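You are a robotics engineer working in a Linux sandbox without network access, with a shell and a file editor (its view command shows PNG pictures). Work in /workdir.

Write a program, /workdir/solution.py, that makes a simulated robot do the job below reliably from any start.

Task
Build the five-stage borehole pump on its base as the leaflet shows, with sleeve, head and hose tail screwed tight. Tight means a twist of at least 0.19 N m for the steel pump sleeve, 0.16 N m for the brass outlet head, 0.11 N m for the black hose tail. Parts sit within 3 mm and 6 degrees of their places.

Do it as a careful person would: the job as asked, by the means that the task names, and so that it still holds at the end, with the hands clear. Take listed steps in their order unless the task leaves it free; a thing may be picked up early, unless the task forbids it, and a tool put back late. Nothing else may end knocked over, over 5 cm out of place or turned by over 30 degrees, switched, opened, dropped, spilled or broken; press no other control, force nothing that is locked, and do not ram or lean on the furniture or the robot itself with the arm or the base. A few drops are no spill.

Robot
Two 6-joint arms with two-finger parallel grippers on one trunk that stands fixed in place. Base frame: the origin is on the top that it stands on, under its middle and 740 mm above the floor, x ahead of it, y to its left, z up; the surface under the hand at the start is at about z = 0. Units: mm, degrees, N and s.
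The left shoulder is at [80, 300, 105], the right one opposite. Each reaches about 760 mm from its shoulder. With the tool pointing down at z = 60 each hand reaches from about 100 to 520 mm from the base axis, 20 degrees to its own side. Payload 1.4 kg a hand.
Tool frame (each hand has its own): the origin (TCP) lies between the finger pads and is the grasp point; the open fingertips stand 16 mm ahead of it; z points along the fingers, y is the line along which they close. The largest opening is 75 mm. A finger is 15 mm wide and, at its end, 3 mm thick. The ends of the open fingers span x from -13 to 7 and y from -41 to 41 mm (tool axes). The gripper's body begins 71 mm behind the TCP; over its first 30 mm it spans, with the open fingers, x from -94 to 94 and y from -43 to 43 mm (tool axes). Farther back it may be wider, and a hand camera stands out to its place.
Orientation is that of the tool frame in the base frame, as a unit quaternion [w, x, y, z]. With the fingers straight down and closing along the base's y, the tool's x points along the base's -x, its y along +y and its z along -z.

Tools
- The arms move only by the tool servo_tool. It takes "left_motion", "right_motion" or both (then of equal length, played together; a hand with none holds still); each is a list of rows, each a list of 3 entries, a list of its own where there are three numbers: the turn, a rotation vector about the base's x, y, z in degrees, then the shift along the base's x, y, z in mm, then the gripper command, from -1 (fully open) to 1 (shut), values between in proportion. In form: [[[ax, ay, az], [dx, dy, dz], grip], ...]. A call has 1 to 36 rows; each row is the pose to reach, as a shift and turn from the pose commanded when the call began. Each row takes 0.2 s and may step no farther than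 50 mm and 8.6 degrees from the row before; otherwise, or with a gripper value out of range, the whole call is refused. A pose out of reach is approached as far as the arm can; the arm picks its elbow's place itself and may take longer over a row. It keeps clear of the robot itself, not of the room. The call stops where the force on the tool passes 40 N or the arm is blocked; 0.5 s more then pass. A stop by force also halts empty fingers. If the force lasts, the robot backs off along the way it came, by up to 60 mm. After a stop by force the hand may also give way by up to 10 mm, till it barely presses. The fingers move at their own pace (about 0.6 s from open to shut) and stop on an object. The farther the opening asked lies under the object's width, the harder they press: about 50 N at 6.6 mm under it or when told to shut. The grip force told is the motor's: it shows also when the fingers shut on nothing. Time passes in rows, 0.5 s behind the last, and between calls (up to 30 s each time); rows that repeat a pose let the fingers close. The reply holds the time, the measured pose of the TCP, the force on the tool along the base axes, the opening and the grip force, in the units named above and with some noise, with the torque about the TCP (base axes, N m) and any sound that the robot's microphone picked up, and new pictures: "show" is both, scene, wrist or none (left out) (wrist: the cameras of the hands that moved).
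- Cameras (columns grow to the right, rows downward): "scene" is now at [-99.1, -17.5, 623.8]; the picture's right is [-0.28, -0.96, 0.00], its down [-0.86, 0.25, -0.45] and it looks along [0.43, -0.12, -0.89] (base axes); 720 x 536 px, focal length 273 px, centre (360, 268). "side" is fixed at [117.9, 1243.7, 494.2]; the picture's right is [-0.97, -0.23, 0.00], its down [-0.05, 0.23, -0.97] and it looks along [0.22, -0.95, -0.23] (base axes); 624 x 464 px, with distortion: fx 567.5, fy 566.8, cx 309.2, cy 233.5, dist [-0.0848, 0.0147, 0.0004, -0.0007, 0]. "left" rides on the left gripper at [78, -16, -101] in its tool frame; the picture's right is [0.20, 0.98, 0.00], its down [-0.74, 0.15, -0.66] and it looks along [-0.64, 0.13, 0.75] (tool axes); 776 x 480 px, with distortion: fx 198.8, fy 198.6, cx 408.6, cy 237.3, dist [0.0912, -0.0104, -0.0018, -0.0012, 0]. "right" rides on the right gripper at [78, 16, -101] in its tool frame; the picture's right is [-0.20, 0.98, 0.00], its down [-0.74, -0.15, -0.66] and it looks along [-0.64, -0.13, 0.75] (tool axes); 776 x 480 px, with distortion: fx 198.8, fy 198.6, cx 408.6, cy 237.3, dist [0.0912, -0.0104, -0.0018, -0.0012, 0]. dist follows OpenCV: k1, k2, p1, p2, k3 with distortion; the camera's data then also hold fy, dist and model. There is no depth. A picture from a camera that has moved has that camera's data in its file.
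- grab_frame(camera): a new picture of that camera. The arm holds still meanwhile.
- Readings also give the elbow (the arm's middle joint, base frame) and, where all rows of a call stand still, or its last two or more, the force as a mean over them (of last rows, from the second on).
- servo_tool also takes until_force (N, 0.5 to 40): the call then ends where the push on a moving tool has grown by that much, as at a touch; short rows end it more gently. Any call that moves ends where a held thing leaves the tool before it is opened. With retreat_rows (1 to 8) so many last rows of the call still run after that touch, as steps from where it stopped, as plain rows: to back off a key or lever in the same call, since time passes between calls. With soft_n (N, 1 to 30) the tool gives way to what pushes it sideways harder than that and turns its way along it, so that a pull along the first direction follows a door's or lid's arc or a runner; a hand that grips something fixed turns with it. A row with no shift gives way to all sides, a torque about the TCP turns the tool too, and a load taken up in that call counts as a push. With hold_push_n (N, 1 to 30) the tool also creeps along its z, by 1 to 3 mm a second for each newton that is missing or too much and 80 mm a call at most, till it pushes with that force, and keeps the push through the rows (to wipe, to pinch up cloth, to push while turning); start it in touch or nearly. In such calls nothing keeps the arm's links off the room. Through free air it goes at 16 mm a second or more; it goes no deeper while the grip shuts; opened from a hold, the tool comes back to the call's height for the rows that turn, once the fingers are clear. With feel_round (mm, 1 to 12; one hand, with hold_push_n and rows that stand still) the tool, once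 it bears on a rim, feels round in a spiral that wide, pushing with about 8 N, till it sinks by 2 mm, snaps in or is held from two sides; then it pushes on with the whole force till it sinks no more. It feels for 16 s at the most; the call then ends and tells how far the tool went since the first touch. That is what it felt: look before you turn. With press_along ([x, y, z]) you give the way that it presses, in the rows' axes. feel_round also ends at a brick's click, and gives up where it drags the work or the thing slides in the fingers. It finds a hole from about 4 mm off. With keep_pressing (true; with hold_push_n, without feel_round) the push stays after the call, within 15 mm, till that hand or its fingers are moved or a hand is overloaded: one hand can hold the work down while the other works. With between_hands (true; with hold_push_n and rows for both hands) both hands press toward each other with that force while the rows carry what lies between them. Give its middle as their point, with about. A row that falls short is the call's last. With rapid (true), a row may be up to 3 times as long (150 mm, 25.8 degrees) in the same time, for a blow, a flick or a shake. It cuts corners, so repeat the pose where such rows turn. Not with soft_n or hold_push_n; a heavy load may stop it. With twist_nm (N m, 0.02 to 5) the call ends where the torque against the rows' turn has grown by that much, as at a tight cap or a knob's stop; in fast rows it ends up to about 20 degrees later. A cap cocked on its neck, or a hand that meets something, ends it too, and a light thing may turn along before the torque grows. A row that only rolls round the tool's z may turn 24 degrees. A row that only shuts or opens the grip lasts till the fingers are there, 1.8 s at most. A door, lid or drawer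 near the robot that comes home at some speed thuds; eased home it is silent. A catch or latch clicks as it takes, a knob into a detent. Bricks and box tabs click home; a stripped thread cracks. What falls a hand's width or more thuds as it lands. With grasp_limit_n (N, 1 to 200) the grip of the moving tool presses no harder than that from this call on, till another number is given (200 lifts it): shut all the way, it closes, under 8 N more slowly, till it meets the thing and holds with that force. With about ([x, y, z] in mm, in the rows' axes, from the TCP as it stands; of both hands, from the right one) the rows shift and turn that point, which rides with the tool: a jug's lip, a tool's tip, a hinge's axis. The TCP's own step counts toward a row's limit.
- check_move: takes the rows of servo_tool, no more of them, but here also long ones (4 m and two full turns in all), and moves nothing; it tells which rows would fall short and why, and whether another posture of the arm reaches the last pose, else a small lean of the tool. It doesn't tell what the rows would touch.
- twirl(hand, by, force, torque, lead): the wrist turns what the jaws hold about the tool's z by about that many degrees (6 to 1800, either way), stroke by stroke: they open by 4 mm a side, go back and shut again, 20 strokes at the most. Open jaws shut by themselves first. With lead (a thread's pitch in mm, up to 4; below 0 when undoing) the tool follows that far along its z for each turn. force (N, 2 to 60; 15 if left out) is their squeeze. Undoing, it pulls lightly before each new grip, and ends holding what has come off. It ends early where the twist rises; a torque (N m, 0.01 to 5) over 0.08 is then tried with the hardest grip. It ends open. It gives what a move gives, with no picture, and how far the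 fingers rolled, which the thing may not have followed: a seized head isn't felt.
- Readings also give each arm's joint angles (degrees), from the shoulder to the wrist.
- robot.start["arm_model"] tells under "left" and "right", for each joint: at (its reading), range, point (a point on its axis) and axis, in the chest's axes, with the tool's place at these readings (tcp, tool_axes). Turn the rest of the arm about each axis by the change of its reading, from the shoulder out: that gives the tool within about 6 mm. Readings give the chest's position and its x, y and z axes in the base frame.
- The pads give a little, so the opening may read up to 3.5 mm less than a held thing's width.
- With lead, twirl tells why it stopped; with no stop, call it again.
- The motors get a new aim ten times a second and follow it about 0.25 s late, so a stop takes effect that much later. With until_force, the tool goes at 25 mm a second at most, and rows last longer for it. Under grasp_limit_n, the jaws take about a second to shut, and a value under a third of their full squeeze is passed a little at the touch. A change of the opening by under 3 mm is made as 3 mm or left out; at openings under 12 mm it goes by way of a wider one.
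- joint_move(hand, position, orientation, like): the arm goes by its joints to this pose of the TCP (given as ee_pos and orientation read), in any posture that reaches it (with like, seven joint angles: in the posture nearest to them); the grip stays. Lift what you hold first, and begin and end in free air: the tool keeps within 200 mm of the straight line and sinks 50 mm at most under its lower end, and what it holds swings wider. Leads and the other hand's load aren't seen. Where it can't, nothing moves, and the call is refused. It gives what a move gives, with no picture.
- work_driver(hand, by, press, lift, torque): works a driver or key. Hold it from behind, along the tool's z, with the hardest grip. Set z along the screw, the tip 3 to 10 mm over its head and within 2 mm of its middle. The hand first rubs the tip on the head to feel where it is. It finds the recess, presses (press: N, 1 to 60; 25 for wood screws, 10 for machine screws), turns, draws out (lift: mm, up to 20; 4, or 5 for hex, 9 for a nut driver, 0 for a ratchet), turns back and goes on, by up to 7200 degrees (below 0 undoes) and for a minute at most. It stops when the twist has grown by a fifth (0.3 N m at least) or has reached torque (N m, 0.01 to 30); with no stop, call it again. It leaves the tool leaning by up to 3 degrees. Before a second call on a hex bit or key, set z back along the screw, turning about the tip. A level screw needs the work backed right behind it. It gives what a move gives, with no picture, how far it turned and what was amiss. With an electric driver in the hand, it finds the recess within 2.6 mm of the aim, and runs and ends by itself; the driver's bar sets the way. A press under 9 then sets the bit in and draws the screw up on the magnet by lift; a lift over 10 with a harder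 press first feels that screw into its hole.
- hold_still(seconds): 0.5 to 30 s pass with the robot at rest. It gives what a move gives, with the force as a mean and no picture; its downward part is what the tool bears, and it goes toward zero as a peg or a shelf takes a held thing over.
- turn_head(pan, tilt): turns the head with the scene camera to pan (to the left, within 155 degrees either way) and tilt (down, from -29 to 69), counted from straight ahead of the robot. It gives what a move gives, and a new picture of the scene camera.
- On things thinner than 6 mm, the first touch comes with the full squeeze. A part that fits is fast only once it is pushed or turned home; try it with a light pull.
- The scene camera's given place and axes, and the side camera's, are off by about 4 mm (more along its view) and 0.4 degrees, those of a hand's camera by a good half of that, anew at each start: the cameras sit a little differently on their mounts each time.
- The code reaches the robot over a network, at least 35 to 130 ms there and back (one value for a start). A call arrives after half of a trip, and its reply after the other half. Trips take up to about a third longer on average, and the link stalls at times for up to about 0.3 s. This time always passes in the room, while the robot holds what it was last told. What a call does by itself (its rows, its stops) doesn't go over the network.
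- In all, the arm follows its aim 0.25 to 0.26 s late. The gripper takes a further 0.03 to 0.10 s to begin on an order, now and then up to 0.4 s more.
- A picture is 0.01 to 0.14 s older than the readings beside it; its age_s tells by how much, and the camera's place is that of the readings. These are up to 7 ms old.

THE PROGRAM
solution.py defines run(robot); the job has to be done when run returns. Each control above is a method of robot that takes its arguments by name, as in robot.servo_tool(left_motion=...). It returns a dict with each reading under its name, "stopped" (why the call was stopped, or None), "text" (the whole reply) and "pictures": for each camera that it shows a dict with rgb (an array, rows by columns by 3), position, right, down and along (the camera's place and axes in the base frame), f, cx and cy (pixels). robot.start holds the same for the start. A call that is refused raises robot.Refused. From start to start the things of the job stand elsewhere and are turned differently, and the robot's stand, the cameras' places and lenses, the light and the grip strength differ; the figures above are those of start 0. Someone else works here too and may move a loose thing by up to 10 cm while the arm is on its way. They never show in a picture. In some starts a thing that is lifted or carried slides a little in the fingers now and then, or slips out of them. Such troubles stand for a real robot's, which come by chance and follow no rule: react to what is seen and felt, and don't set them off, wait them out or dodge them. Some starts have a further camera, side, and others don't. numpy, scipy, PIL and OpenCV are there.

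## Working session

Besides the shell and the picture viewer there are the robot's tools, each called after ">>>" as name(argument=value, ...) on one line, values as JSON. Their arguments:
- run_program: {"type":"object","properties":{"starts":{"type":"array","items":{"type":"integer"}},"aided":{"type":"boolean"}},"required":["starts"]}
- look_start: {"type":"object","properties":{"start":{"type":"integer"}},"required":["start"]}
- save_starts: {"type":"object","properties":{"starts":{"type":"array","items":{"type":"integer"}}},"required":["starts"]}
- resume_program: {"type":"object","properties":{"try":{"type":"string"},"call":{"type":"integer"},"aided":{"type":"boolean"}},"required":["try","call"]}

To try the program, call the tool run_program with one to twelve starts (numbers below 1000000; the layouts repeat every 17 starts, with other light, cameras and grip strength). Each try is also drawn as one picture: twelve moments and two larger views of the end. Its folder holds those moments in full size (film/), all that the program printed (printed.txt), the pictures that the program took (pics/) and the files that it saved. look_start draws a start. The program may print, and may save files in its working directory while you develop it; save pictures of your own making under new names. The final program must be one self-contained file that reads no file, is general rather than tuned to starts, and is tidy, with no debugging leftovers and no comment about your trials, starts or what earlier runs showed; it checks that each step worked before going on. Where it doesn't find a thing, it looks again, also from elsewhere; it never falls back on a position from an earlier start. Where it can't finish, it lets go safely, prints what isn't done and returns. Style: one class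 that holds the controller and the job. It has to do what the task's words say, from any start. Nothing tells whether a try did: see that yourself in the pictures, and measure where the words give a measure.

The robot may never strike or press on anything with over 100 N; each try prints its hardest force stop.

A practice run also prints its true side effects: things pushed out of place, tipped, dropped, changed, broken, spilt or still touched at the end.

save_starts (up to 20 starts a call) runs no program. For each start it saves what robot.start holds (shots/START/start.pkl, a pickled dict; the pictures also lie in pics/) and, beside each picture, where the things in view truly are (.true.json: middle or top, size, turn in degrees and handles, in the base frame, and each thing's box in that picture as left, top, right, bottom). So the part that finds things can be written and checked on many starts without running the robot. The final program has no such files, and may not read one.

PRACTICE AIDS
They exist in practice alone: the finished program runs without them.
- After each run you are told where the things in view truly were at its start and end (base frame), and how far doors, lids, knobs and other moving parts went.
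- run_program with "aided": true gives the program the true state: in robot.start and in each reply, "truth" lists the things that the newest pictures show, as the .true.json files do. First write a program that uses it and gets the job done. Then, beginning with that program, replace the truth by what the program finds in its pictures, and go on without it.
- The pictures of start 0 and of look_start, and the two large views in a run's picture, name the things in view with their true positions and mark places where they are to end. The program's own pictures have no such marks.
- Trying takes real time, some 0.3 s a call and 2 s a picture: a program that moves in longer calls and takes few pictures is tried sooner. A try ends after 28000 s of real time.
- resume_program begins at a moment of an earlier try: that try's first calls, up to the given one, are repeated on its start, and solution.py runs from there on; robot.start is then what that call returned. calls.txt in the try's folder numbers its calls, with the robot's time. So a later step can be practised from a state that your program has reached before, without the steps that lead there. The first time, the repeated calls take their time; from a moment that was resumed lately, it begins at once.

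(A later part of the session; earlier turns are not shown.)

```bash
cd /workdir; sed -n 1,400p dev/src/d_job.py
```

```text
# ---------------------------------------------------------------- the job

# How each part is held: the pads' height on it, its width there, and the tool's pitches, best first.
GRIPS = {
    "strainer": (26, 60, (44, 38, 50)),
    "impeller": (18, 16.5, (40, 34, 48)),
    "diffuser": (14, 54, (42, 36, 48)),
    "spider": (11, 54, (40, 34, 48)),
    "sleeve": (62, 60, (60, 70, 80, 90, 100, 110)),
    "head": (37, 33, (44, 38, 52)),
    "valve": (23, 12, (40, 34, 48)),
    "tail": (33, 23, (44, 36, 52)),
}
STAGE = 19.0
HEXAGON_TOP = 162.5
STEPS = ([("strainer", 31.0)]
         + [(kind, SHAFT_FOOT + STAGE * k) for k in range(5) for kind in ("impeller", "diffuser")]
         + [("spider", SHAFT_FOOT + 5 * STAGE), ("sleeve", 60.5), ("head", 179.5), ("valve", 206.5), ("tail", 206.5)])
# How each threaded part is turned: the pads' height, a squeeze (N) that slips before the thread is harmed,
# and the twist (N m) that counts as tight.
THREADS = {"sleeve": (108, 15, 0.19), "head": (37, 22, 0.16), "tail": (35, 24, 0.11)}
THREAD_RUN = 5.0
THREAD_TURNS = 3.0
SWING = {"impeller": 32, "head": 30, "tail": 30}  # least turn each way that fitting a part needs
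DETOURS = np.array([(0, 0, 0, 0, 0, 0), (0, -7, 0, 0, 0, 0), (0, -15, 0, 0, 0, 0), (0, -25, 20, 0, 0, 0),
                    (0, -28, 0, 0, 0, 0), (0, -45, 25, 0, 0, 0)], float)


def hold(kind, pitch, pads=None):
    """The tool's frame in the frame of the part that it holds."""
    return pose(UP * (pads or GRIPS[kind][0]) - leaning(pitch) @ PAD, leaning(pitch))


def squared(frame):
    """A held part's frame in the tool's, with its axis put midway between the pads and parallel to them."""
    axis = unit(frame[:3, 2] * [1, 0, 1])
    return pose(frame[:3, 3] * [1, 0, 1], np.c_[np.cross([0, 1, 0], axis), [0, 1, 0], axis])


def jaws(opening):
    return float(np.clip(1 - 2 * opening / FULL_OPENING, -1, 1))


def approach_opening(kind):
    return min(GRIPS[kind][1] + 20, FULL_OPENING)


def footprint(part):
    """Upright posts that enclose a loose part."""
    kind = part.kind
    if part.lie in ("up", "down"):
        return [(*part.frame[:2, 3], radius(kind) + 2, height(kind))]
    spots = apply(part.frame, UP * np.linspace(0, height(kind), 2 + int(height(kind) / 30))[:, None])
    return [(*spot[:2], radius(kind) + 2, 2 * radius(kind)) for spot in spots]


class PumpBuilder:
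    def __init__(self, robot):
        self.robot = robot
        self.arms = [make_arm(name, robot.start) for name in ("left", "right")]
        self.reply = robot.start
        self.base = None
        self.built = list(BARE_BASE)
        self.parts = []
        self.misses = []
        self.furniture = []

    # ------------------------------------------------------------ moving

    def call(self, tool, **arguments):
        self.reply = getattr(self.robot, tool)(**arguments)
        for arm in self.arms:
            read_arm(arm, self.reply)
        for arm in self.arms:
            if arm.held and arm.opening < GRIPS[arm.held.kind][1] - 7:
                arm.held, arm.aim = None, command_for(arm, arm.joints, 0)
                raise RuntimeError("it slipped out of the fingers")
        return self.reply

    def play(self, commands, **options):
        """Sends each arm its list of joint commands as tool rows. False if the robot stopped early."""
        count = max(len(rows) for _, rows in commands)
        tracks = [np.array([arm.aim] + rows + rows[-1:] * (count - len(rows))) for arm, rows in commands]
        parts = np.ones(count, int)
        for (arm, _), track in zip(commands, tracks):
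            tools = [chain(arm, joints)[0] for joints in track]
            steps = np.array([offset(last, first) for first, last in zip(tools, tools[1:])])
            need = np.maximum(norm(steps[:, :3], axis=1) / 45, norm(steps[:, 3:], axis=1) / 7.8)
            parts = np.maximum(parts, np.ceil(need).astype(int))
        tracks = [[first + (last - first) * k / n for first, last, n in zip(track, track[1:], parts) for k in range(1, n + 1)]
                  for track in tracks]
        for first in range(0, parts.sum(), 36):
            motions = {}
            for (arm, _), track in zip(commands, tracks):
                start, rows = chain(arm, arm.aim)[0], track[first:first + 36]
                steps = [offset(chain(arm, joints)[0], start) for joints in rows]
                motions[arm.name + "_motion"] = [[step[3:].tolist(), step[:3].tolist(), arm.grip] for step in steps]
                arm.aim = rows[-1]
            if self.call("servo_tool", **motions, **options)["stopped"]:
                for arm, _ in commands:
                    arm.aim = command_for(arm, arm.joints, 0)
                return False
        return True

    def drive(self, paths, pace=32.0, push=None):
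        """Moves arms through joint waypoints, leading each joint by its friction. pace: mm a row.

        push is the force (N) with which to bear down on something; None in free air.
        """
        commands, senses = [], []
        for arm, path in paths:
            rows, last, reached, sense = [], arm.joints, arm.joints, np.zeros(6)
            for goal in path:
                moves = abs(goal - reached) > 0.15
                sense = np.where(moves, np.sign(goal - reached), sense)
                reached = np.where(moves, goal, reached)
                step = offset(chain(arm, goal)[0], chain(arm, last)[0])
                count = int(max(norm(step[:3]), 5 * norm(step[3:]), 4 * abs(goal - last).max()) / pace) + 1
                shares = list(np.arange(1, count + 1) / count)
                if goal is path[-1] and pace > 12:
                    shares.insert(-1, 1 - 0.3 / count)
                rows += [command_for(arm, last + (goal - last) * share, sense, push or 0) for share in shares]
                last = goal
            commands.append((arm, rows + rows[-1:]))
            senses.append(sense)
        done = self.play(commands)
        for (arm, path), sense in zip(paths, senses) if done and push is None else ():
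            miss = path[-1] - arm.joints
            if abs(miss).max() > 4:
                arm.aim, done = command_for(arm, arm.joints, 0), False
            else:
                arm.aim = arm.aim - (0.7 * miss - 0.5 * np.clip(miss, -0.35, 0.35)) * (sense != 0)
        return done

    def straight(self, arm, targets):
        """Joint waypoints that take the tool along straight lines through the targets, or None."""
        path, last, joints = [], tool_at(arm), arm.joints
        for target in targets:
            step = offset(target, last)
            count = int(max(norm(step[:3]) / 25, norm(step[3:]) / 8)) + 1
            for k in range(1, count + 1):
                joints = joints_for(arm, nudged(last, step * k / count), joints, margin=1.5)
                if joints is None:
                    return None
                path.append(joints)
            last = target
        return path

    def glide(self, arm, *targets, pace=16.0, push=None):
        path = self.straight(arm, targets)
        return path is not None and self.drive([(arm, path)], pace, push)

    def set_jaws(self, arm, opening, **options):
        """Eases the joints where they stand and moves the fingers."""
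        arm.grip = jaws(opening)
        self.play([(arm, [command_for(arm, arm.joints, 0)] * (5 if options else 3))], **options)

    def posts(self, without=None):
        """Everything that stands on the bench, as upright posts."""
        posts = [(0, 0, 55, 700)] + self.furniture
        for x, y, _ in (arm.points[0] + arm.shift for arm in self.arms):
            posts += [(x, y, 62, 165), (x, y - 70, 47, 70), (x, y + 70, 47, 70)]
        if self.base is not None:
            spot = self.base[:2, 3]
            posts += [(x, y, 19, 12) for x, y, _ in apply(self.base, box(*[[-44, -15, 15, 44]] * 2, [0]))]
            posts += [(*spot, 41, 32), (*spot, 33, SHAFT_FOOT)]
            posts += [(*spot, radius(kind) + 1, z + height(kind)) for kind, z in self.built[1:]]
        return np.array(posts + [post for part in self.parts if part is not without for post in footprint(part)])

    def other(self, arm):
        return self.arms[arm is self.arms[0]]

    def obstacles(self, arm, without=None):
        other = self.other(arm)
        return self.posts(without), cKDTree(arm_points(other, other.joints, FULL_OPENING))

    def room(self, arm, joints, obstacles, opening=None):
        """The least gap round the arm at these joints."""
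        points = arm_points(arm, joints, arm.opening if opening is None else opening)
        posts, other = obstacles
        return min(clearance(points, posts), points[:, 2].min() + 15, other.query(points, distance_upper_bound=90)[0].min() - 25)

    def route(self, arm, goal):
        """The shortest of a few ways to the goal that keeps clear of everything."""
        obstacles, start = self.obstacles(arm), arm.joints
        enough = min(22, self.room(arm, start, obstacles) - 1, self.room(arm, goal, obstacles) - 1)
        ways = [[start, start + out, goal + back, goal] for out in DETOURS for back in DETOURS]
        ways = [np.clip(way, arm.limits[:, 0] + 1, arm.limits[:, 1] - 1) for way in ways]
        best = (-np.inf, None)
        for way in sorted(ways, key=lambda way: norm(np.diff(way, axis=0), axis=1).sum()):
            least = np.inf
            for first, last in zip(way, way[1:]):
                for joints in np.linspace(first, last, int(abs(last - first).max() / 3) + 2)[1:]:
                    least = min(least, self.room(arm, joints, obstacles))
                    if least <= best[0]:
                        break
            if least > best[0]:
                best = (least, [last for first, last in zip(way, way[1:]) if abs(last - first).max() > 0] or [goal])
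            if least >= enough:
                break
        return best[1]

    def travel(self, arm, goal):
        return self.drive([(arm, self.route(arm, goal))])

    def park(self, *arms):
        for arm in arms or self.arms:
            if abs(arm.joints - PARKED).max() > 4:
                self.travel(arm, PARKED)

    # ------------------------------------------------------------ looking

    def look(self, arm=None):
        """A new picture of a hand's camera or the scene's, with the robot masked out."""
        name = arm.name if arm else "scene"
        picture = self.robot.grab_frame(camera=name)["pictures"][name]
        view = make_view(picture, tool_at(arm) @ arm.mount if arm else None)
        for other in self.arms:
            blocks = [apply(tool_at(other), filled(block)) for block in hand_blocks(other, other.opening)]
            for block in blocks[:-2] if other is arm else blocks + link_blocks(other):
                paint(view.hidden, view, block, 2)
        return view

    def find_fingers(self, arm):
        """Corrects the camera's mount by where it sees the fingers."""
        view = self.look(arm)
        view.frame, view.hidden = arm.mount, 0 * view.hidden
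        sides = [strokes(FINGER_EDGE * [1, side, 1] + [0, side * arm.opening / 2, 0], 1.2) for side in (-1, 1)]
        found = find(view, SimpleNamespace(fixed=np.vstack(sides)), np.eye(4), [2.5, 2.5, 2.5, 0.05, 0.05, 0.05])
        if found.score > 0.5:
            arm.mount = inv(found.frame) @ arm.mount

    def facing(self, arm):
        return bearing(self.base[:3, 3] - arm.points[0])

    def peer(self, arm, spot, back, level, pitch, swing, enough=25):
        """Takes the hand to where its camera sees the spot, if it can stand there with enough room."""
        toward, obstacles = bearing(spot - arm.points[0]) + swing, self.obstacles(arm)
        for more in (0, 8, 16):
            joints = joints_for(arm, pose(spot - back * heading(toward) + UP * level, rot(UP * toward) @ leaning(pitch + more)))
            if joints is not None and self.room(arm, joints, obstacles) > enough:
                return self.travel(arm, joints)
        return False

    def learn_arm(self, arm):
        """Looks at the base from several poses, to find how far the arm's joints are off their readings."""
        looks = [(150, 170, 30, 0), (80, 130, 42, -35), (80, 130, 42, 35), (200, 75, 30, 0), (70, 110, 55, 0),
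                 (75, 195, 32, 0), (170, 200, 30, 25), (170, 200, 30, -25), (110, 200, 35, 0)]
        for look in looks:
            if len(arm.sights) >= 6 or not self.peer(arm, self.base[:3, 3], *look, enough=20 if arm.sights else 45):
                continue
            view = self.look(arm)
            for part in self.parts:
                paint_part(view.hidden, view, part.kind, part.frame)
            anchor = self.base @ pose(UP * 50)
            model = shape([(kind, z - 50) for kind, z in BARE_BASE])
            if len(arm.sights) < 2:
                tilts = box([-5, 0, 5], [-5, 0, 5], [-5, 0, 5])
                found = find(view, model, anchor, [18, 18, 18, 5, 5, 5], tilts, 12)
            else:
                found = find(view, model, anchor, [6, 6, 6, 2, 2, 2], tries=8)
            if found.score > 0.42:
                spread = inv(found.weight) + np.diag([1, 1, 1, 0.3, 0.3, 0.3]) ** 2
                arm.sights.append((arm.joints, inv(view.frame) @ found.frame, anchor, np.linalg.cholesky(inv(spread)).T))
                calibrate(arm)
        self.park(arm)

    def survey(self, arm=None):
        """Brings the map of loose parts up to date from a new picture; what that doesn't show stays as it was."""
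        view = self.look(arm)
        for kind, z in self.built:
            paint_part(view.hidden, view, kind, self.base @ pose(UP * z), 1)
        paint(view.hidden, view, apply(self.base, box([-57, 57], [-57, 57], [0, 8])))
        paint(view.hidden, view, box([-60, 50], [-50, 50], [0, 50]))
        ground = on_level(view, np.mgrid[:view.rgb.shape[0]:4, :view.rgb.shape[1]:4].transpose(1, 2, 0)[..., ::-1], 10)
        near = np.min([norm(ground[..., :2] - other.points[0][:2], axis=2) for other in self.arms], 0) < 720
        near &= (ground[..., 0] > 20) & (abs(ground[..., 1]) < 680)
        near &= norm(ground - view.frame[:3, 3], axis=2) < 2 * view.frame[2, 3]
        region = cv2.resize(near.astype(np.uint8), None, fx=4, fy=4)[:view.rgb.shape[0], :view.rgb.shape[1]]
        if arm is None:
            big, self.furniture = find_furniture(view)
            region *= 1 - big
        clutter = np.where(view.hidden, 0.3, ~bare_wood(view)).astype(np.float32)
        needed = [kind for kind, _ in STEPS[len(self.built) - 2:]]
        found = []
        for kind in sorted(set(needed)):
            lies = ["up", *range(0, 180, 10)] if kind == "sleeve" else ["up"]
            found += spot_parts(view, kind, lies, region, clutter)
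        view.hidden |= 1 - region
        found += [part for part in self.parts if visible(view, project(view, rims(part.kind, part.frame))).mean() < 0.85]
        self.parts = []
        for part in sorted(found, key=lambda part: -part.score - (part.kind == "sleeve")):
            spot = middle(part.kind, part.frame) * [1, 1, 0]
            apart = all(clearance(spot[None], np.array(footprint(other))) > 0.5 * radius(part.kind) for other in self.parts)
            mistaken = sum(kind == part.kind and norm(place - spot) < 20 for kind, place in self.misses) > 1
            if apart and not mistaken and part.score > 0.9 and len(self.loose(part.kind)) < needed.count(part.kind):
                self.parts.append(part)

    def loose(self, kind):
        return [part for part in self.parts if part.kind == kind]

    def search(self, kind):
        """Looks for a part from the head and then, till one shows, from the hands."""
        self.park()
        self.survey()
        behind = self.base[:3, 3] + 150 * unit(self.base[:3, 3] + [100, 0, 0])
        spots = [place for name, place in self.misses[-1:] if name == kind] + [behind]
        for spot in spots + list(box([450, 250], [0, 250, -250, 480, -480], [0])):
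            for arm in sorted(self.arms, key=lambda arm: norm(arm.points[0] - spot))[:1 + (spot is behind)]:
                if not self.loose(kind) and any(self.peer(arm, spot, 140, 200, 12, swing) for swing in (0, 30, -30, 55, -55)):
                    self.survey(arm)
                    self.park(arm)

    # ------------------------------------------------------------ picking

    def over_base(self, arm, level, swing=0.0):
        """The frame of a part on the pump's axis, turned to suit this arm."""
        return pose(self.base[:3, 3] + UP * level) @ spun(self.facing(arm) + swing)

    def top(self):
        return max(z + height(kind) for kind, z in self.built)

    def can_fit(self, arm, kind, pitch, seat):
        swing = SWING.get(kind, 0)
        low = seat + 45 * (kind == "sleeve")
        poses = [(self.top() + 22, 0), (low, 0), (low, -swing), (low, swing)]
        if kind == "impeller":
            poses += [(self.top(), -swing), (self.top(), swing)]
        return all(joints_for(arm, self.over_base(arm, *where) @ hold(kind, pitch)) is not None for where in poses)

    def grasps(self, part, choices):
        """Ways to take the part, each with its cost. choices: (arm, pitch, cost)."""
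        posts, opening = self.posts(without=part), approach_opening(part.kind)
        rise = max(40, rims(part.kind, part.frame)[..., 2].max() - apply(part.frame, UP * GRIPS[part.kind][0])[2] + 32)
        ways = []
        for arm, pitch, cost in choices:
            hand, obstacles = hand_points(arm, opening), self.obstacles(arm, part)
            for flip in (np.eye(4), pose(UP * height("sleeve"), rot([180, 0, 0])))[:1 + (part.kind == "sleeve")]:
                for spin in range(0, 360, 10):
                    grip = flip @ spun(spin) @ hold(part.kind, pitch)
                    tool = part.frame @ grip
                    points = apply(tool, hand)
                    if points[:, 2].min() < 1 or points[hand[:, 2] < -30, 2].min() < 7 or clearance(points, posts) < 2:
                        continue
                    low = joints_for(arm, tool)
                    high = None if low is None else joints_for(arm, pose(UP * rise) @ tool, low)
                    if high is None:
                        continue
                    room = min(self.room(arm, joints, obstacles, opening) for joints in (low, high))
                    lopsided = 0 if part.lie == "up" else 60 * abs(tool[2, 1])
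                    strain = max(abs(low[3]) - 70, 0) + abs(low[4] - 90) / 6 + abs(low[5]) / 10 + max(50 - high[2], 0) / 3
                    strain += norm(tool[:2, 3] - arm.points[0][:2]) / 40
                    if room > 2:
                        ways.append(SimpleNamespace(arm=arm, part=part, pitch=pitch, grip=grip, high=high, rise=rise,
                                                    cost=cost + strain + lopsided + 3 * max(16 - room, 0)))
        return ways

    def locate(self, arm, part, slack):
        """Where the hand's camera sees the part, or None."""
        view = self.look(arm)
        upright = part.lie in ("up", "down")
        model = shape([(part.kind, -height(part.kind) / 2)])
        centre = pose(UP * height(part.kind) / 2)
        turns = UP * np.array([0] if upright or slack < 5 else [-8, -4, 0, 4, 8])[:, None]
        found = find(view, model, part.frame @ centre, [slack, slack, 2, 0.5, 0.5, 0.01 if upright else slack / 2], turns)
        return found.frame @ inv(centre) if found.score > 0.4 else None

    def settle(self, arm, grasp):
        """Brings the open hand the last few millimetres to where it is to grip."""
        for _ in range(4):
            self.glide(arm, grasp, pace=4, push=0)
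            miss = offset(tool_at(arm), grasp)
            if norm(miss[:2]) < 2.5 and abs(miss[2]) < 1.5:
                break

    def pick(self, way):
        """Takes the part and lifts it. False, with the hand empty and above the bench, if that fails."""
        arm, part = way.arm, way.part
        arm.grip = jaws(FULL_OPENING)
        self.travel(arm, way.high)
        for slack in (10, 4, 4):
            seen = self.locate(arm, part, slack)
            if seen is None:
                self.misses.append((part.kind, middle(part.kind, part.frame) * [1, 1, 0]))
                return False
            part.frame = seen
            above = pose(UP * way.rise) @ seen @ way.grip
            if norm(offset(above, tool_at(arm))[:2]) < 5:
                break
            self.glide(arm, above)
        grasp = part.frame @ way.grip
        arm.grip = jaws(approach_opening(part.kind))
        self.glide(arm, pose(UP * 18) @ grasp, pose(UP * 8) @ grasp)
        self.settle(arm, grasp)
        self.set_jaws(arm, 0)
        if abs(arm.opening - GRIPS[part.kind][1] + 1.5) > 4:
            self.set_jaws(arm, FULL_OPENING)
            self.glide(arm, above)
            return False
        self.parts = [other for other in self.parts if other is not part]
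```

```bash
cd /workdir; sed -n 400,760p dev/src/d_job.py
```

```text
        self.parts = [other for other in self.parts if other is not part]
        arm.held = SimpleNamespace(kind=part.kind, frame=squared(inv(tool_at(arm)) @ grasp @ inv(hold(part.kind, way.pitch))))
        self.glide(arm, pose(UP * 15) @ grasp, pace=6, push=0)
        self.glide(arm, above)
        return True

    # ------------------------------------------------------------ fitting

    def part_at(self, arm):
        return tool_at(arm) @ arm.held.frame

    def tool_for(self, arm, level, swing=0.0, aside=(0, 0)):
        """The tool's frame that puts the held part upright on the pump's axis."""
        return pose((*aside, 0)) @ self.over_base(arm, level, swing) @ inv(arm.held.frame)

    def check_hold(self, arm, view, slack):
        """Corrects the part's place in the hand by the hand's own picture. True if it is seen there."""
        kind, frame = arm.held.kind, view.frame
        centre = pose(UP * GRIPS[kind][0])
        view.frame = arm.mount
        found = find(view, shape([(kind, -centre[2, 3])]), arm.held.frame @ centre,
                     [slack, 0.3, slack, 0.2, slack, 0.2], [(0, turn * slack, 0) for turn in (0, -2, 2)], 8)
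        view.frame = frame
        if found.score > 0.33:
            arm.held.frame = squared(found.frame @ inv(centre))
        return found.score > 0.33

    def watch_pose(self, watcher, arm, level):
        """Joints at which the other hand's camera sees the seat from the side, or None."""
        poses = [joints_for(arm, self.tool_for(arm, level + rise, swing)) for rise, swing in ((20, 0), (0, -34), (0, 34), (-60, 0))]
        worker = np.vstack([arm_points(arm, joints, FULL_OPENING) for joints in [arm.joints] + poses if joints is not None])
        obstacles = self.posts(), cKDTree(worker)
        side = np.sign(self.facing(watcher) - self.facing(arm))
        for far in (170, 210, 260, 330):
            for apart in (90, 75, 105, 60):
                for askew, pitch in ((32, 44), (-32, 44), (32, 56), (0, 44)):
                    sight = self.facing(arm) + side * apart
                    axes = rot(UP * (sight - side * askew)) @ leaning(pitch)
                    camera = self.base[:3, 3] + UP * (level + 0.2 * far) - far * heading(sight)
                    joints = joints_for(watcher, pose(camera - axes @ watcher.mount[:3, 3], axes))
                    if joints is not None and self.room(watcher, joints, obstacles) > 28:
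                        return joints
        return None

    def mark(self, level):
        """A model of what shows of the pump below this height, with its origin there."""
        shown = [(kind, z - level) for kind, z in self.built if z + height(kind) > level - 110 and kind != "valve"]
        if any(kind == "sleeve" for kind, _ in shown):
            shown = [(kind, z) for kind, z in shown if kind in ("sleeve", "head", "tail")]
        return shape(shown)

    def sight(self, arm, eyes, level):
        """Measures the held part against the pump at this height, and corrects the arm by that. True if all eyes saw it."""
        kind, gate = arm.held.kind, self.base @ pose(UP * level)
        weight, pull, seen = np.diag(1 / np.array([3, 3, 3, 1.5, 1.5, 0.01]) ** 2), np.zeros(6), 0
        for eye in eyes:
            view = self.look(eye)
            if eye is arm:
                self.check_hold(arm, view, 1.5)
                part = SimpleNamespace(frame=self.part_at(arm), score=1, weight=np.diag([25, 25, 4, 0.2, 0.2, 1]))
            else:
                part = find(view, lone(kind), self.part_at(arm), [2.5, 2.5, 2.5, 1.5, 1.5, 0.01], tries=8)
            paint_part(view.hidden, view, kind, part.frame, 2)
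            view.field = None
            mark = find(view, self.mark(level), gate, [2.5, 2.5, 2.5, 0.4, 0.4, 0.01], tries=8)
            if part.score > 0.3 and mark.score > 0.3:
                ray = np.r_[unit(gate[:3, 3] - view.frame[:3, 3]), 0, 0, 0]
                spread = inv(part.weight) + inv(mark.weight) + 25 * np.outer(ray, ray)
                spread += np.diag([0.15, 0.15, 0.3, 0.3, 0.3, 9]) ** 2
                weight += inv(spread)
                pull += inv(spread) @ offset(gate @ inv(mark.frame) @ part.frame, self.part_at(arm))
                seen += 1
        step = np.linalg.solve(weight, pull)
        arm.held.frame = squared(inv(tool_at(arm)) @ nudged(self.part_at(arm), np.r_[0, 0, 0, step[3:]]))
        arm.local = arm.local + step[:3]
        return seen == len(eyes)

    def level(self, arm):
        """The height of the held part's foot."""
        return self.part_at(arm)[2, 3]

    def swing(self, arm):
        """How far the held part is turned about the pump's axis from facing the arm."""
        return bearing(rot(-UP * self.facing(arm)) @ self.part_at(arm)[:3, 0])

    def bring(self, arm, rim):
        """Takes the held part to above the pump, and the other hand to where it sees the rim. Returns the hands that watch."""
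        watcher, top = self.other(arm), self.top()
        self.check_hold(arm, self.look(arm), 2.5)
        over = self.over_base(arm, top + 24)
        options = (joints_for(arm, over @ pose(axes=rot([0, -lean, 0])) @ inv(arm.held.frame)) for lean in (0, 5, 10, 15))
        self.travel(arm, next(joints for joints in options if joints is not None))
        post = self.watch_pose(watcher, arm, rim)
        if post is not None:
            self.travel(watcher, post)
        self.check_hold(arm, self.look(arm), 2.5)
        self.glide(arm, self.tool_for(arm, top + 12))
        eyes = [arm] if post is None else [arm, watcher]
        self.sight(arm, eyes if rim > top - 30 else [arm], top)
        return eyes

    def centre(self, arm, eyes, rim, aside=(0, 0)):
        """Holds the part just over a rim and lines it up by sight."""
        for _ in range(3):
            self.glide(arm, self.tool_for(arm, rim + 5, aside=aside), pace=5, push=0)
            self.sight(arm, eyes, rim)
            if norm((self.part_at(arm) - self.base)[:2, 3] - aside) < 1.3:
                break

    def enter(self, arm, eyes, rim, depth):
        """Pecks with the held part at a rim till its foot gets that far below it."""
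        for attempt in range(12):
            aside = (0.3 * max(attempt - 2, 0) * heading(137 * attempt) - heading(self.facing(arm)))[:2]
            self.centre(arm, eyes, rim, aside)
            self.glide(arm, self.tool_for(arm, rim - depth - 8, aside=aside), pace=3, push=0)
            if self.level(arm) < rim - depth:
                return True
        return False

    def key(self, arm):
        """Turns the impeller to and fro on the shaft's shoulder till it drops onto the hexagon."""
        for swing in (0, 11, 22, 33, 12, -6, -17, -28, -36, -14, 8, 28, 0):
            self.glide(arm, self.tool_for(arm, HEXAGON_TOP - 11, swing), pace=8, push=0)
            if self.level(arm) < HEXAGON_TOP - 5:
                return True
        return False

    def lowest(self, arm, seat):
        """How low the hand can take the part, with its palm clear of the shaft and its camera of the bench."""
        tool, obstacles = self.tool_for(arm, 0), self.obstacles(arm)
        level = max(seat, SHAFT_TOP - tool[2, 3] - min(62 / max(-tool[2, 2], 0.1), 86))
        if arm.held.kind != "sleeve":
            return level
        for level in np.arange(seat, seat + 60, 5):
            tool = self.tool_for(arm, level)
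            if joints_for(arm, tool) is not None and clearance(apply(tool, hand_blocks(arm, 60)[-2]), obstacles[0]) > 10:
                break
        return level

    def lower(self, arm, seat, press=5):
        """Guides the part down to its seat, or as far as the hand can. True if it got there."""
        goal, swing, stalls = self.lowest(arm, seat), self.swing(arm), 0
        press *= goal == seat
        while self.level(arm) > goal + 2.5 and stalls < 6:
            before, aside = self.level(arm), -(1 + stalls / 3) * heading(self.facing(arm) + 40 * (stalls % 3 - 1) * (stalls > 0))[:2]
            if stalls:
                swing -= 8 * np.sign(swing)
                self.glide(arm, self.tool_for(arm, before + 4, swing, aside), pace=5, push=0)
            self.glide(arm, self.tool_for(arm, max(goal - press, before - 28 + 16 * (stalls > 0)), swing, aside), pace=6, push=0)
            stalls = stalls + 1 if self.level(arm) > before - 3 else 0
        return stalls < 6

    def start_thread(self, arm, level):
        """Turns the held part back and then on, under a light push, so that its thread takes."""
        for first, last in ((self.swing(arm), 30), (30, -30)):
            self.arc(arm, inv(arm.held.frame), level - 3, first, last, pace=25, push=0)

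    def fit_part(self, arm, seat):
        """Puts the held part on the pump and lets go of it. Returns the hands that can see it there."""
        kind, top = arm.held.kind, self.top()
        rim = {"strainer": SHAFT_FOOT, "diffuser": seat + 8.3, "tail": seat + 11}.get(kind, top)
        rest = seat + THREAD_RUN * (kind in THREADS)
        eyes = self.bring(arm, rim)
        if rim < top and not self.lower(arm, rim + 12, 0):
            raise RuntimeError("it doesn't go over the shaft")
        if not self.enter(arm, eyes, rim, min(5, (rim - rest) / 2.5)):
            raise RuntimeError("it doesn't find its way in")
        if kind == "impeller" and not self.key(arm):
            raise RuntimeError("it doesn't take the hexagon")
        if not self.lower(arm, rest):
            raise RuntimeError("it doesn't slide home")
        if kind in ("head", "tail"):
            self.start_thread(arm, rest)
        self.let_go(arm)
        self.back_off(arm)
        return eyes

    def seated(self, eyes, kind, seat):
        """Where the cameras see the part against its seat, as a shift and a turn, or None if they don't."""
        place = self.base @ pose(UP * seat)
        level = seat + height(kind)
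        weight, pull = np.diag(1 / np.array([2, 2, 9, 5, 5, 0.01]) ** 2), np.zeros(6)
        for eye in eyes:
            view = self.look(eye)
            model = shape([(kind, 0)], [(name, z - seat) for name, z in self.built[-2:]])
            part = find(view, model, place, [3, 3, 4, 2, 2, 0.01], tries=8)
            paint_part(view.hidden, view, kind, part.frame, 1)
            view.field = None
            mark = find(view, self.mark(level), self.base @ pose(UP * level), [3, 3, 3, 0.5, 0.5, 0.01], tries=8)
            if part.score > 0.3 and mark.score > 0.3:
                ray = np.r_[unit(place[:3, 3] - view.frame[:3, 3]), 0, 0, 0]
                spread = inv(part.weight) + inv(mark.weight) + 25 * np.outer(ray, ray) + 0.1 * np.eye(6)
                weight += inv(spread)
                pull += inv(spread) @ offset(part.frame, mark.frame @ pose(-UP * height(kind)))
        return np.linalg.solve(weight, pull) if pull.any() else None

    def let_go(self, arm):
        kind = arm.held.kind
        arm.held = None
        self.set_jaws(arm, min(GRIPS[kind][1] + 24, FULL_OPENING))

    def back_off(self, arm):
        """Draws the open hand away from the pump."""
        tool = tool_at(arm)
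        back, across = -unit(tool[:3, 2] * [1, 1, 0]), tool[:3, 1]
        for rise, lean in ((14, 0), (10, 6), (6, 12), (6, 20)):
            first, last = np.r_[UP * 4 + back * 20, -across * lean / 4], np.r_[UP * rise + back * 70, -across * lean]
            if self.glide(arm, nudged(tool, first), nudged(tool, last)):
                break
        arm.local = np.zeros(3)

    # ------------------------------------------------------------ screwing

    def reach_round(self, arm, kind, level, grip, swing):
        """Brings the open hand round a part that sits on the pump."""
        gate, tool = self.base @ pose(UP * level), self.over_base(arm, level, swing) @ grip
        joints = joints_for(arm, pose(UP * 6 - 50 * heading(self.facing(arm) + swing)) @ tool, margin=2)
        arm.grip = jaws(FULL_OPENING)
        if joints is None or not self.travel(arm, joints):
            raise RuntimeError("the hand can't get to it")
        seen = find(self.look(arm), self.mark(level), gate, [3, 3, 3, 0.5, 0.5, 0.01], tries=8)
        if seen.score > 0.3:
            arm.local = arm.local + (gate - seen.frame)[:3, 3]
        arm.grip = jaws(approach_opening(kind))
        self.glide(arm, tool, pace=10)

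    def stroke_plan(self, kind, level):
        """The arm, hold and swing that turn the part farthest in one stroke."""
        for swing in (50, 42, 34, 26):
            for arm in sorted(self.arms, key=lambda arm: norm(arm.points[0] - self.base[:3, 3])):
                for pitch in (46, 52, 58):
                    grip = hold(kind, pitch, THREADS[kind][0])
                    ends = [self.over_base(arm, level + 6, turn) @ grip for turn in (-swing, 0, swing)]
                    if all(joints_for(arm, tool, margin=6) is not None for tool in ends):
                        return arm, grip, swing
        raise RuntimeError("no hand can turn it")

    def arc(self, arm, grip, level, first, last, **options):
        turns = np.linspace(first, last, int(abs(last - first) / 6) + 2)[1:]
        return self.glide(arm, *[self.over_base(arm, level, turn) @ grip for turn in turns], **options)

    def screw(self, kind, seat):
        """Turns the part down stroke by stroke, with a squeeze that slips a good way past the twist asked for."""
        _, squeeze, tight = THREADS[kind]
        self.park()
        arm, grip, swing = self.stroke_plan(kind, seat + THREAD_RUN)
        self.reach_round(arm, kind, seat + THREAD_RUN, grip, swing)
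        turns, firm = 0.0, 0
        while firm < 3 and turns < THREAD_TURNS + 2:
            level = seat + THREAD_RUN * max(1 - turns / THREAD_TURNS, 0)
            if turns:
                self.arc(arm, grip, level, -swing, swing, pace=50)
            self.set_jaws(arm, 0, grasp_limit_n=squeeze)
            self.arc(arm, grip, level - 1, swing, -swing, pace=50, push=0)
            self.play([(arm, [arm.aim] * 4)])
            twist = arm.moment[2] + np.cross(tool_at(arm)[:3, 3] - self.base[:3, 3], arm.force)[2] / 1000
            firm += twist > 1.6 * tight
            turns += swing / 180
            if turns > THREAD_TURNS + 0.5 and twist < 1.6 * tight:
                squeeze *= 1.15
            self.set_jaws(arm, approach_opening(kind))
            self.stroke_note(arm, grip, level, squeeze, twist, turns)
        self.set_jaws(arm, FULL_OPENING, grasp_limit_n=200)
        self.back_off(arm)
        return firm >= 3

    def prepare(self):
        self.drive([(arm, [PARKED]) for arm in self.arms])
        for arm in self.arms:
            self.find_fingers(arm)
        self.call("turn_head", pan=0, tilt=54)
        self.base = find_base(self.look())
        self.survey()
        for arm in self.arms:
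            self.learn_arm(arm)

    def fitters(self, kind, seat):
        """The arms and pitches with which this part can be fitted, each with a cost."""
        return [(arm, pitch, 6 * rank + norm(self.base[:2, 3] - arm.points[0][:2]) / 40) for arm in self.arms
                for rank, pitch in enumerate(GRIPS[kind][2]) if self.can_fit(arm, kind, pitch, seat)]

    def best_way(self, parts, choices):
        """The easiest grasp, with a liking for parts that the pump will be in the way of as it grows."""
        def cost(way):
            beyond = way.part.frame[:2, 3] - self.base[:2, 3]
            return way.cost - 40 * (beyond[0] > 20 and norm(beyond) < 210)

        return min((way for part in parts for way in self.grasps(part, choices)), key=cost, default=None)

    def movers(self, kind):
        """The arms and pitches with which this part can at least be moved on the bench."""
        pitches = GRIPS[kind][2] if kind == "sleeve" else (45, 35, 25, 15, 5)
        return [(arm, pitch, 35) for arm in self.arms for pitch in pitches]

    def free_spot(self, arm, choices):
        """A clear place for the held part, from where one of the choices can take it up again."""
        kind, posts, obstacles = arm.held.kind, self.posts(), self.obstacles(arm)
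        spots = box(range(180, 461, 20), range(-400, 401, 20), [0])
        gaps = np.array([clearance(spot[None], posts) - radius(kind) for spot in spots])
        reach = np.min([norm(spots - other.points[0], axis=1) for other, _, _ in choices], 0)
        order = np.argsort(abs(reach - 330) / 6 - np.minimum(gaps, 90))
        for spot in spots[order[gaps[order] > 25]]:
            toward = bearing(spot - arm.points[0])
            for lie, swing in [(lie, swing) for lie in ["up", 180][:1 + (kind == "sleeve")] for swing in (0, 30, -30)]:
                lie = lie if lie == "up" else toward + swing
                frame = resting(kind, spot, lie) @ spun(toward + swing if lie == "up" else 0)
                low, high = (joints_for(arm, pose(UP * rise) @ frame @ inv(arm.held.frame), margin=8) for rise in (0, 50))
                if low is not None and high is not None and self.room(arm, low, obstacles) > 12:
                    part = SimpleNamespace(kind=kind, frame=frame, lie=lie, score=2.0)
                    if any(way.cost < 50 for way in self.grasps(part, choices)):
                        return part, high
        raise RuntimeError("there is no room to set it down")

    def set_down(self, arm, choices):
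        """Stands the held part on a clear place of the bench."""
        part, high = self.free_spot(arm, choices)
        self.travel(arm, high)
        self.check_hold(arm, self.look(arm), 2.5)
        tool = part.frame @ inv(arm.held.frame)
        self.glide(arm, pose(UP * 12) @ tool)
        self.glide(arm, pose(UP * -5) @ tool, pace=4, push=0)
        self.let_go(arm)
        self.glide(arm, pose(UP * 50) @ tool)
        self.parts.append(part)

    def fetch(self, kind, seat):
        """Gets a part into a hand that can fit it, by way of a better place on the bench if need be."""
        fitters = self.fitters(kind, seat)
        for _ in range(8):
            self.search(kind)
            wanted = self.loose(kind)
            if not wanted:
                raise RuntimeError("it is nowhere to be seen")
            way = direct = self.best_way(wanted, fitters)
            if direct is None or direct.cost > 50:
                ways = [way for way in (direct, self.best_way(wanted, self.movers(kind))) if way]
                way = min(ways, key=lambda way: way.cost, default=None)
            for part in sorted(self.parts, key=lambda part: norm(part.frame[:3, 3] - wanted[0].frame[:3, 3]))[1:3]:
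                way = way or self.best_way([part], self.movers(part.kind))
            if way is None:
                raise RuntimeError("no hand can get at it")
            if not self.pick(way):
                self.parts = [part for part in self.parts if part is not way.part]
            elif way is direct:
                return way.arm
            else:
                self.set_down(way.arm, fitters if way.part.kind == kind else self.movers(way.part.kind))
        raise RuntimeError("it can't be picked up")


def run(robot):
    PumpBuilder(robot).build()
```

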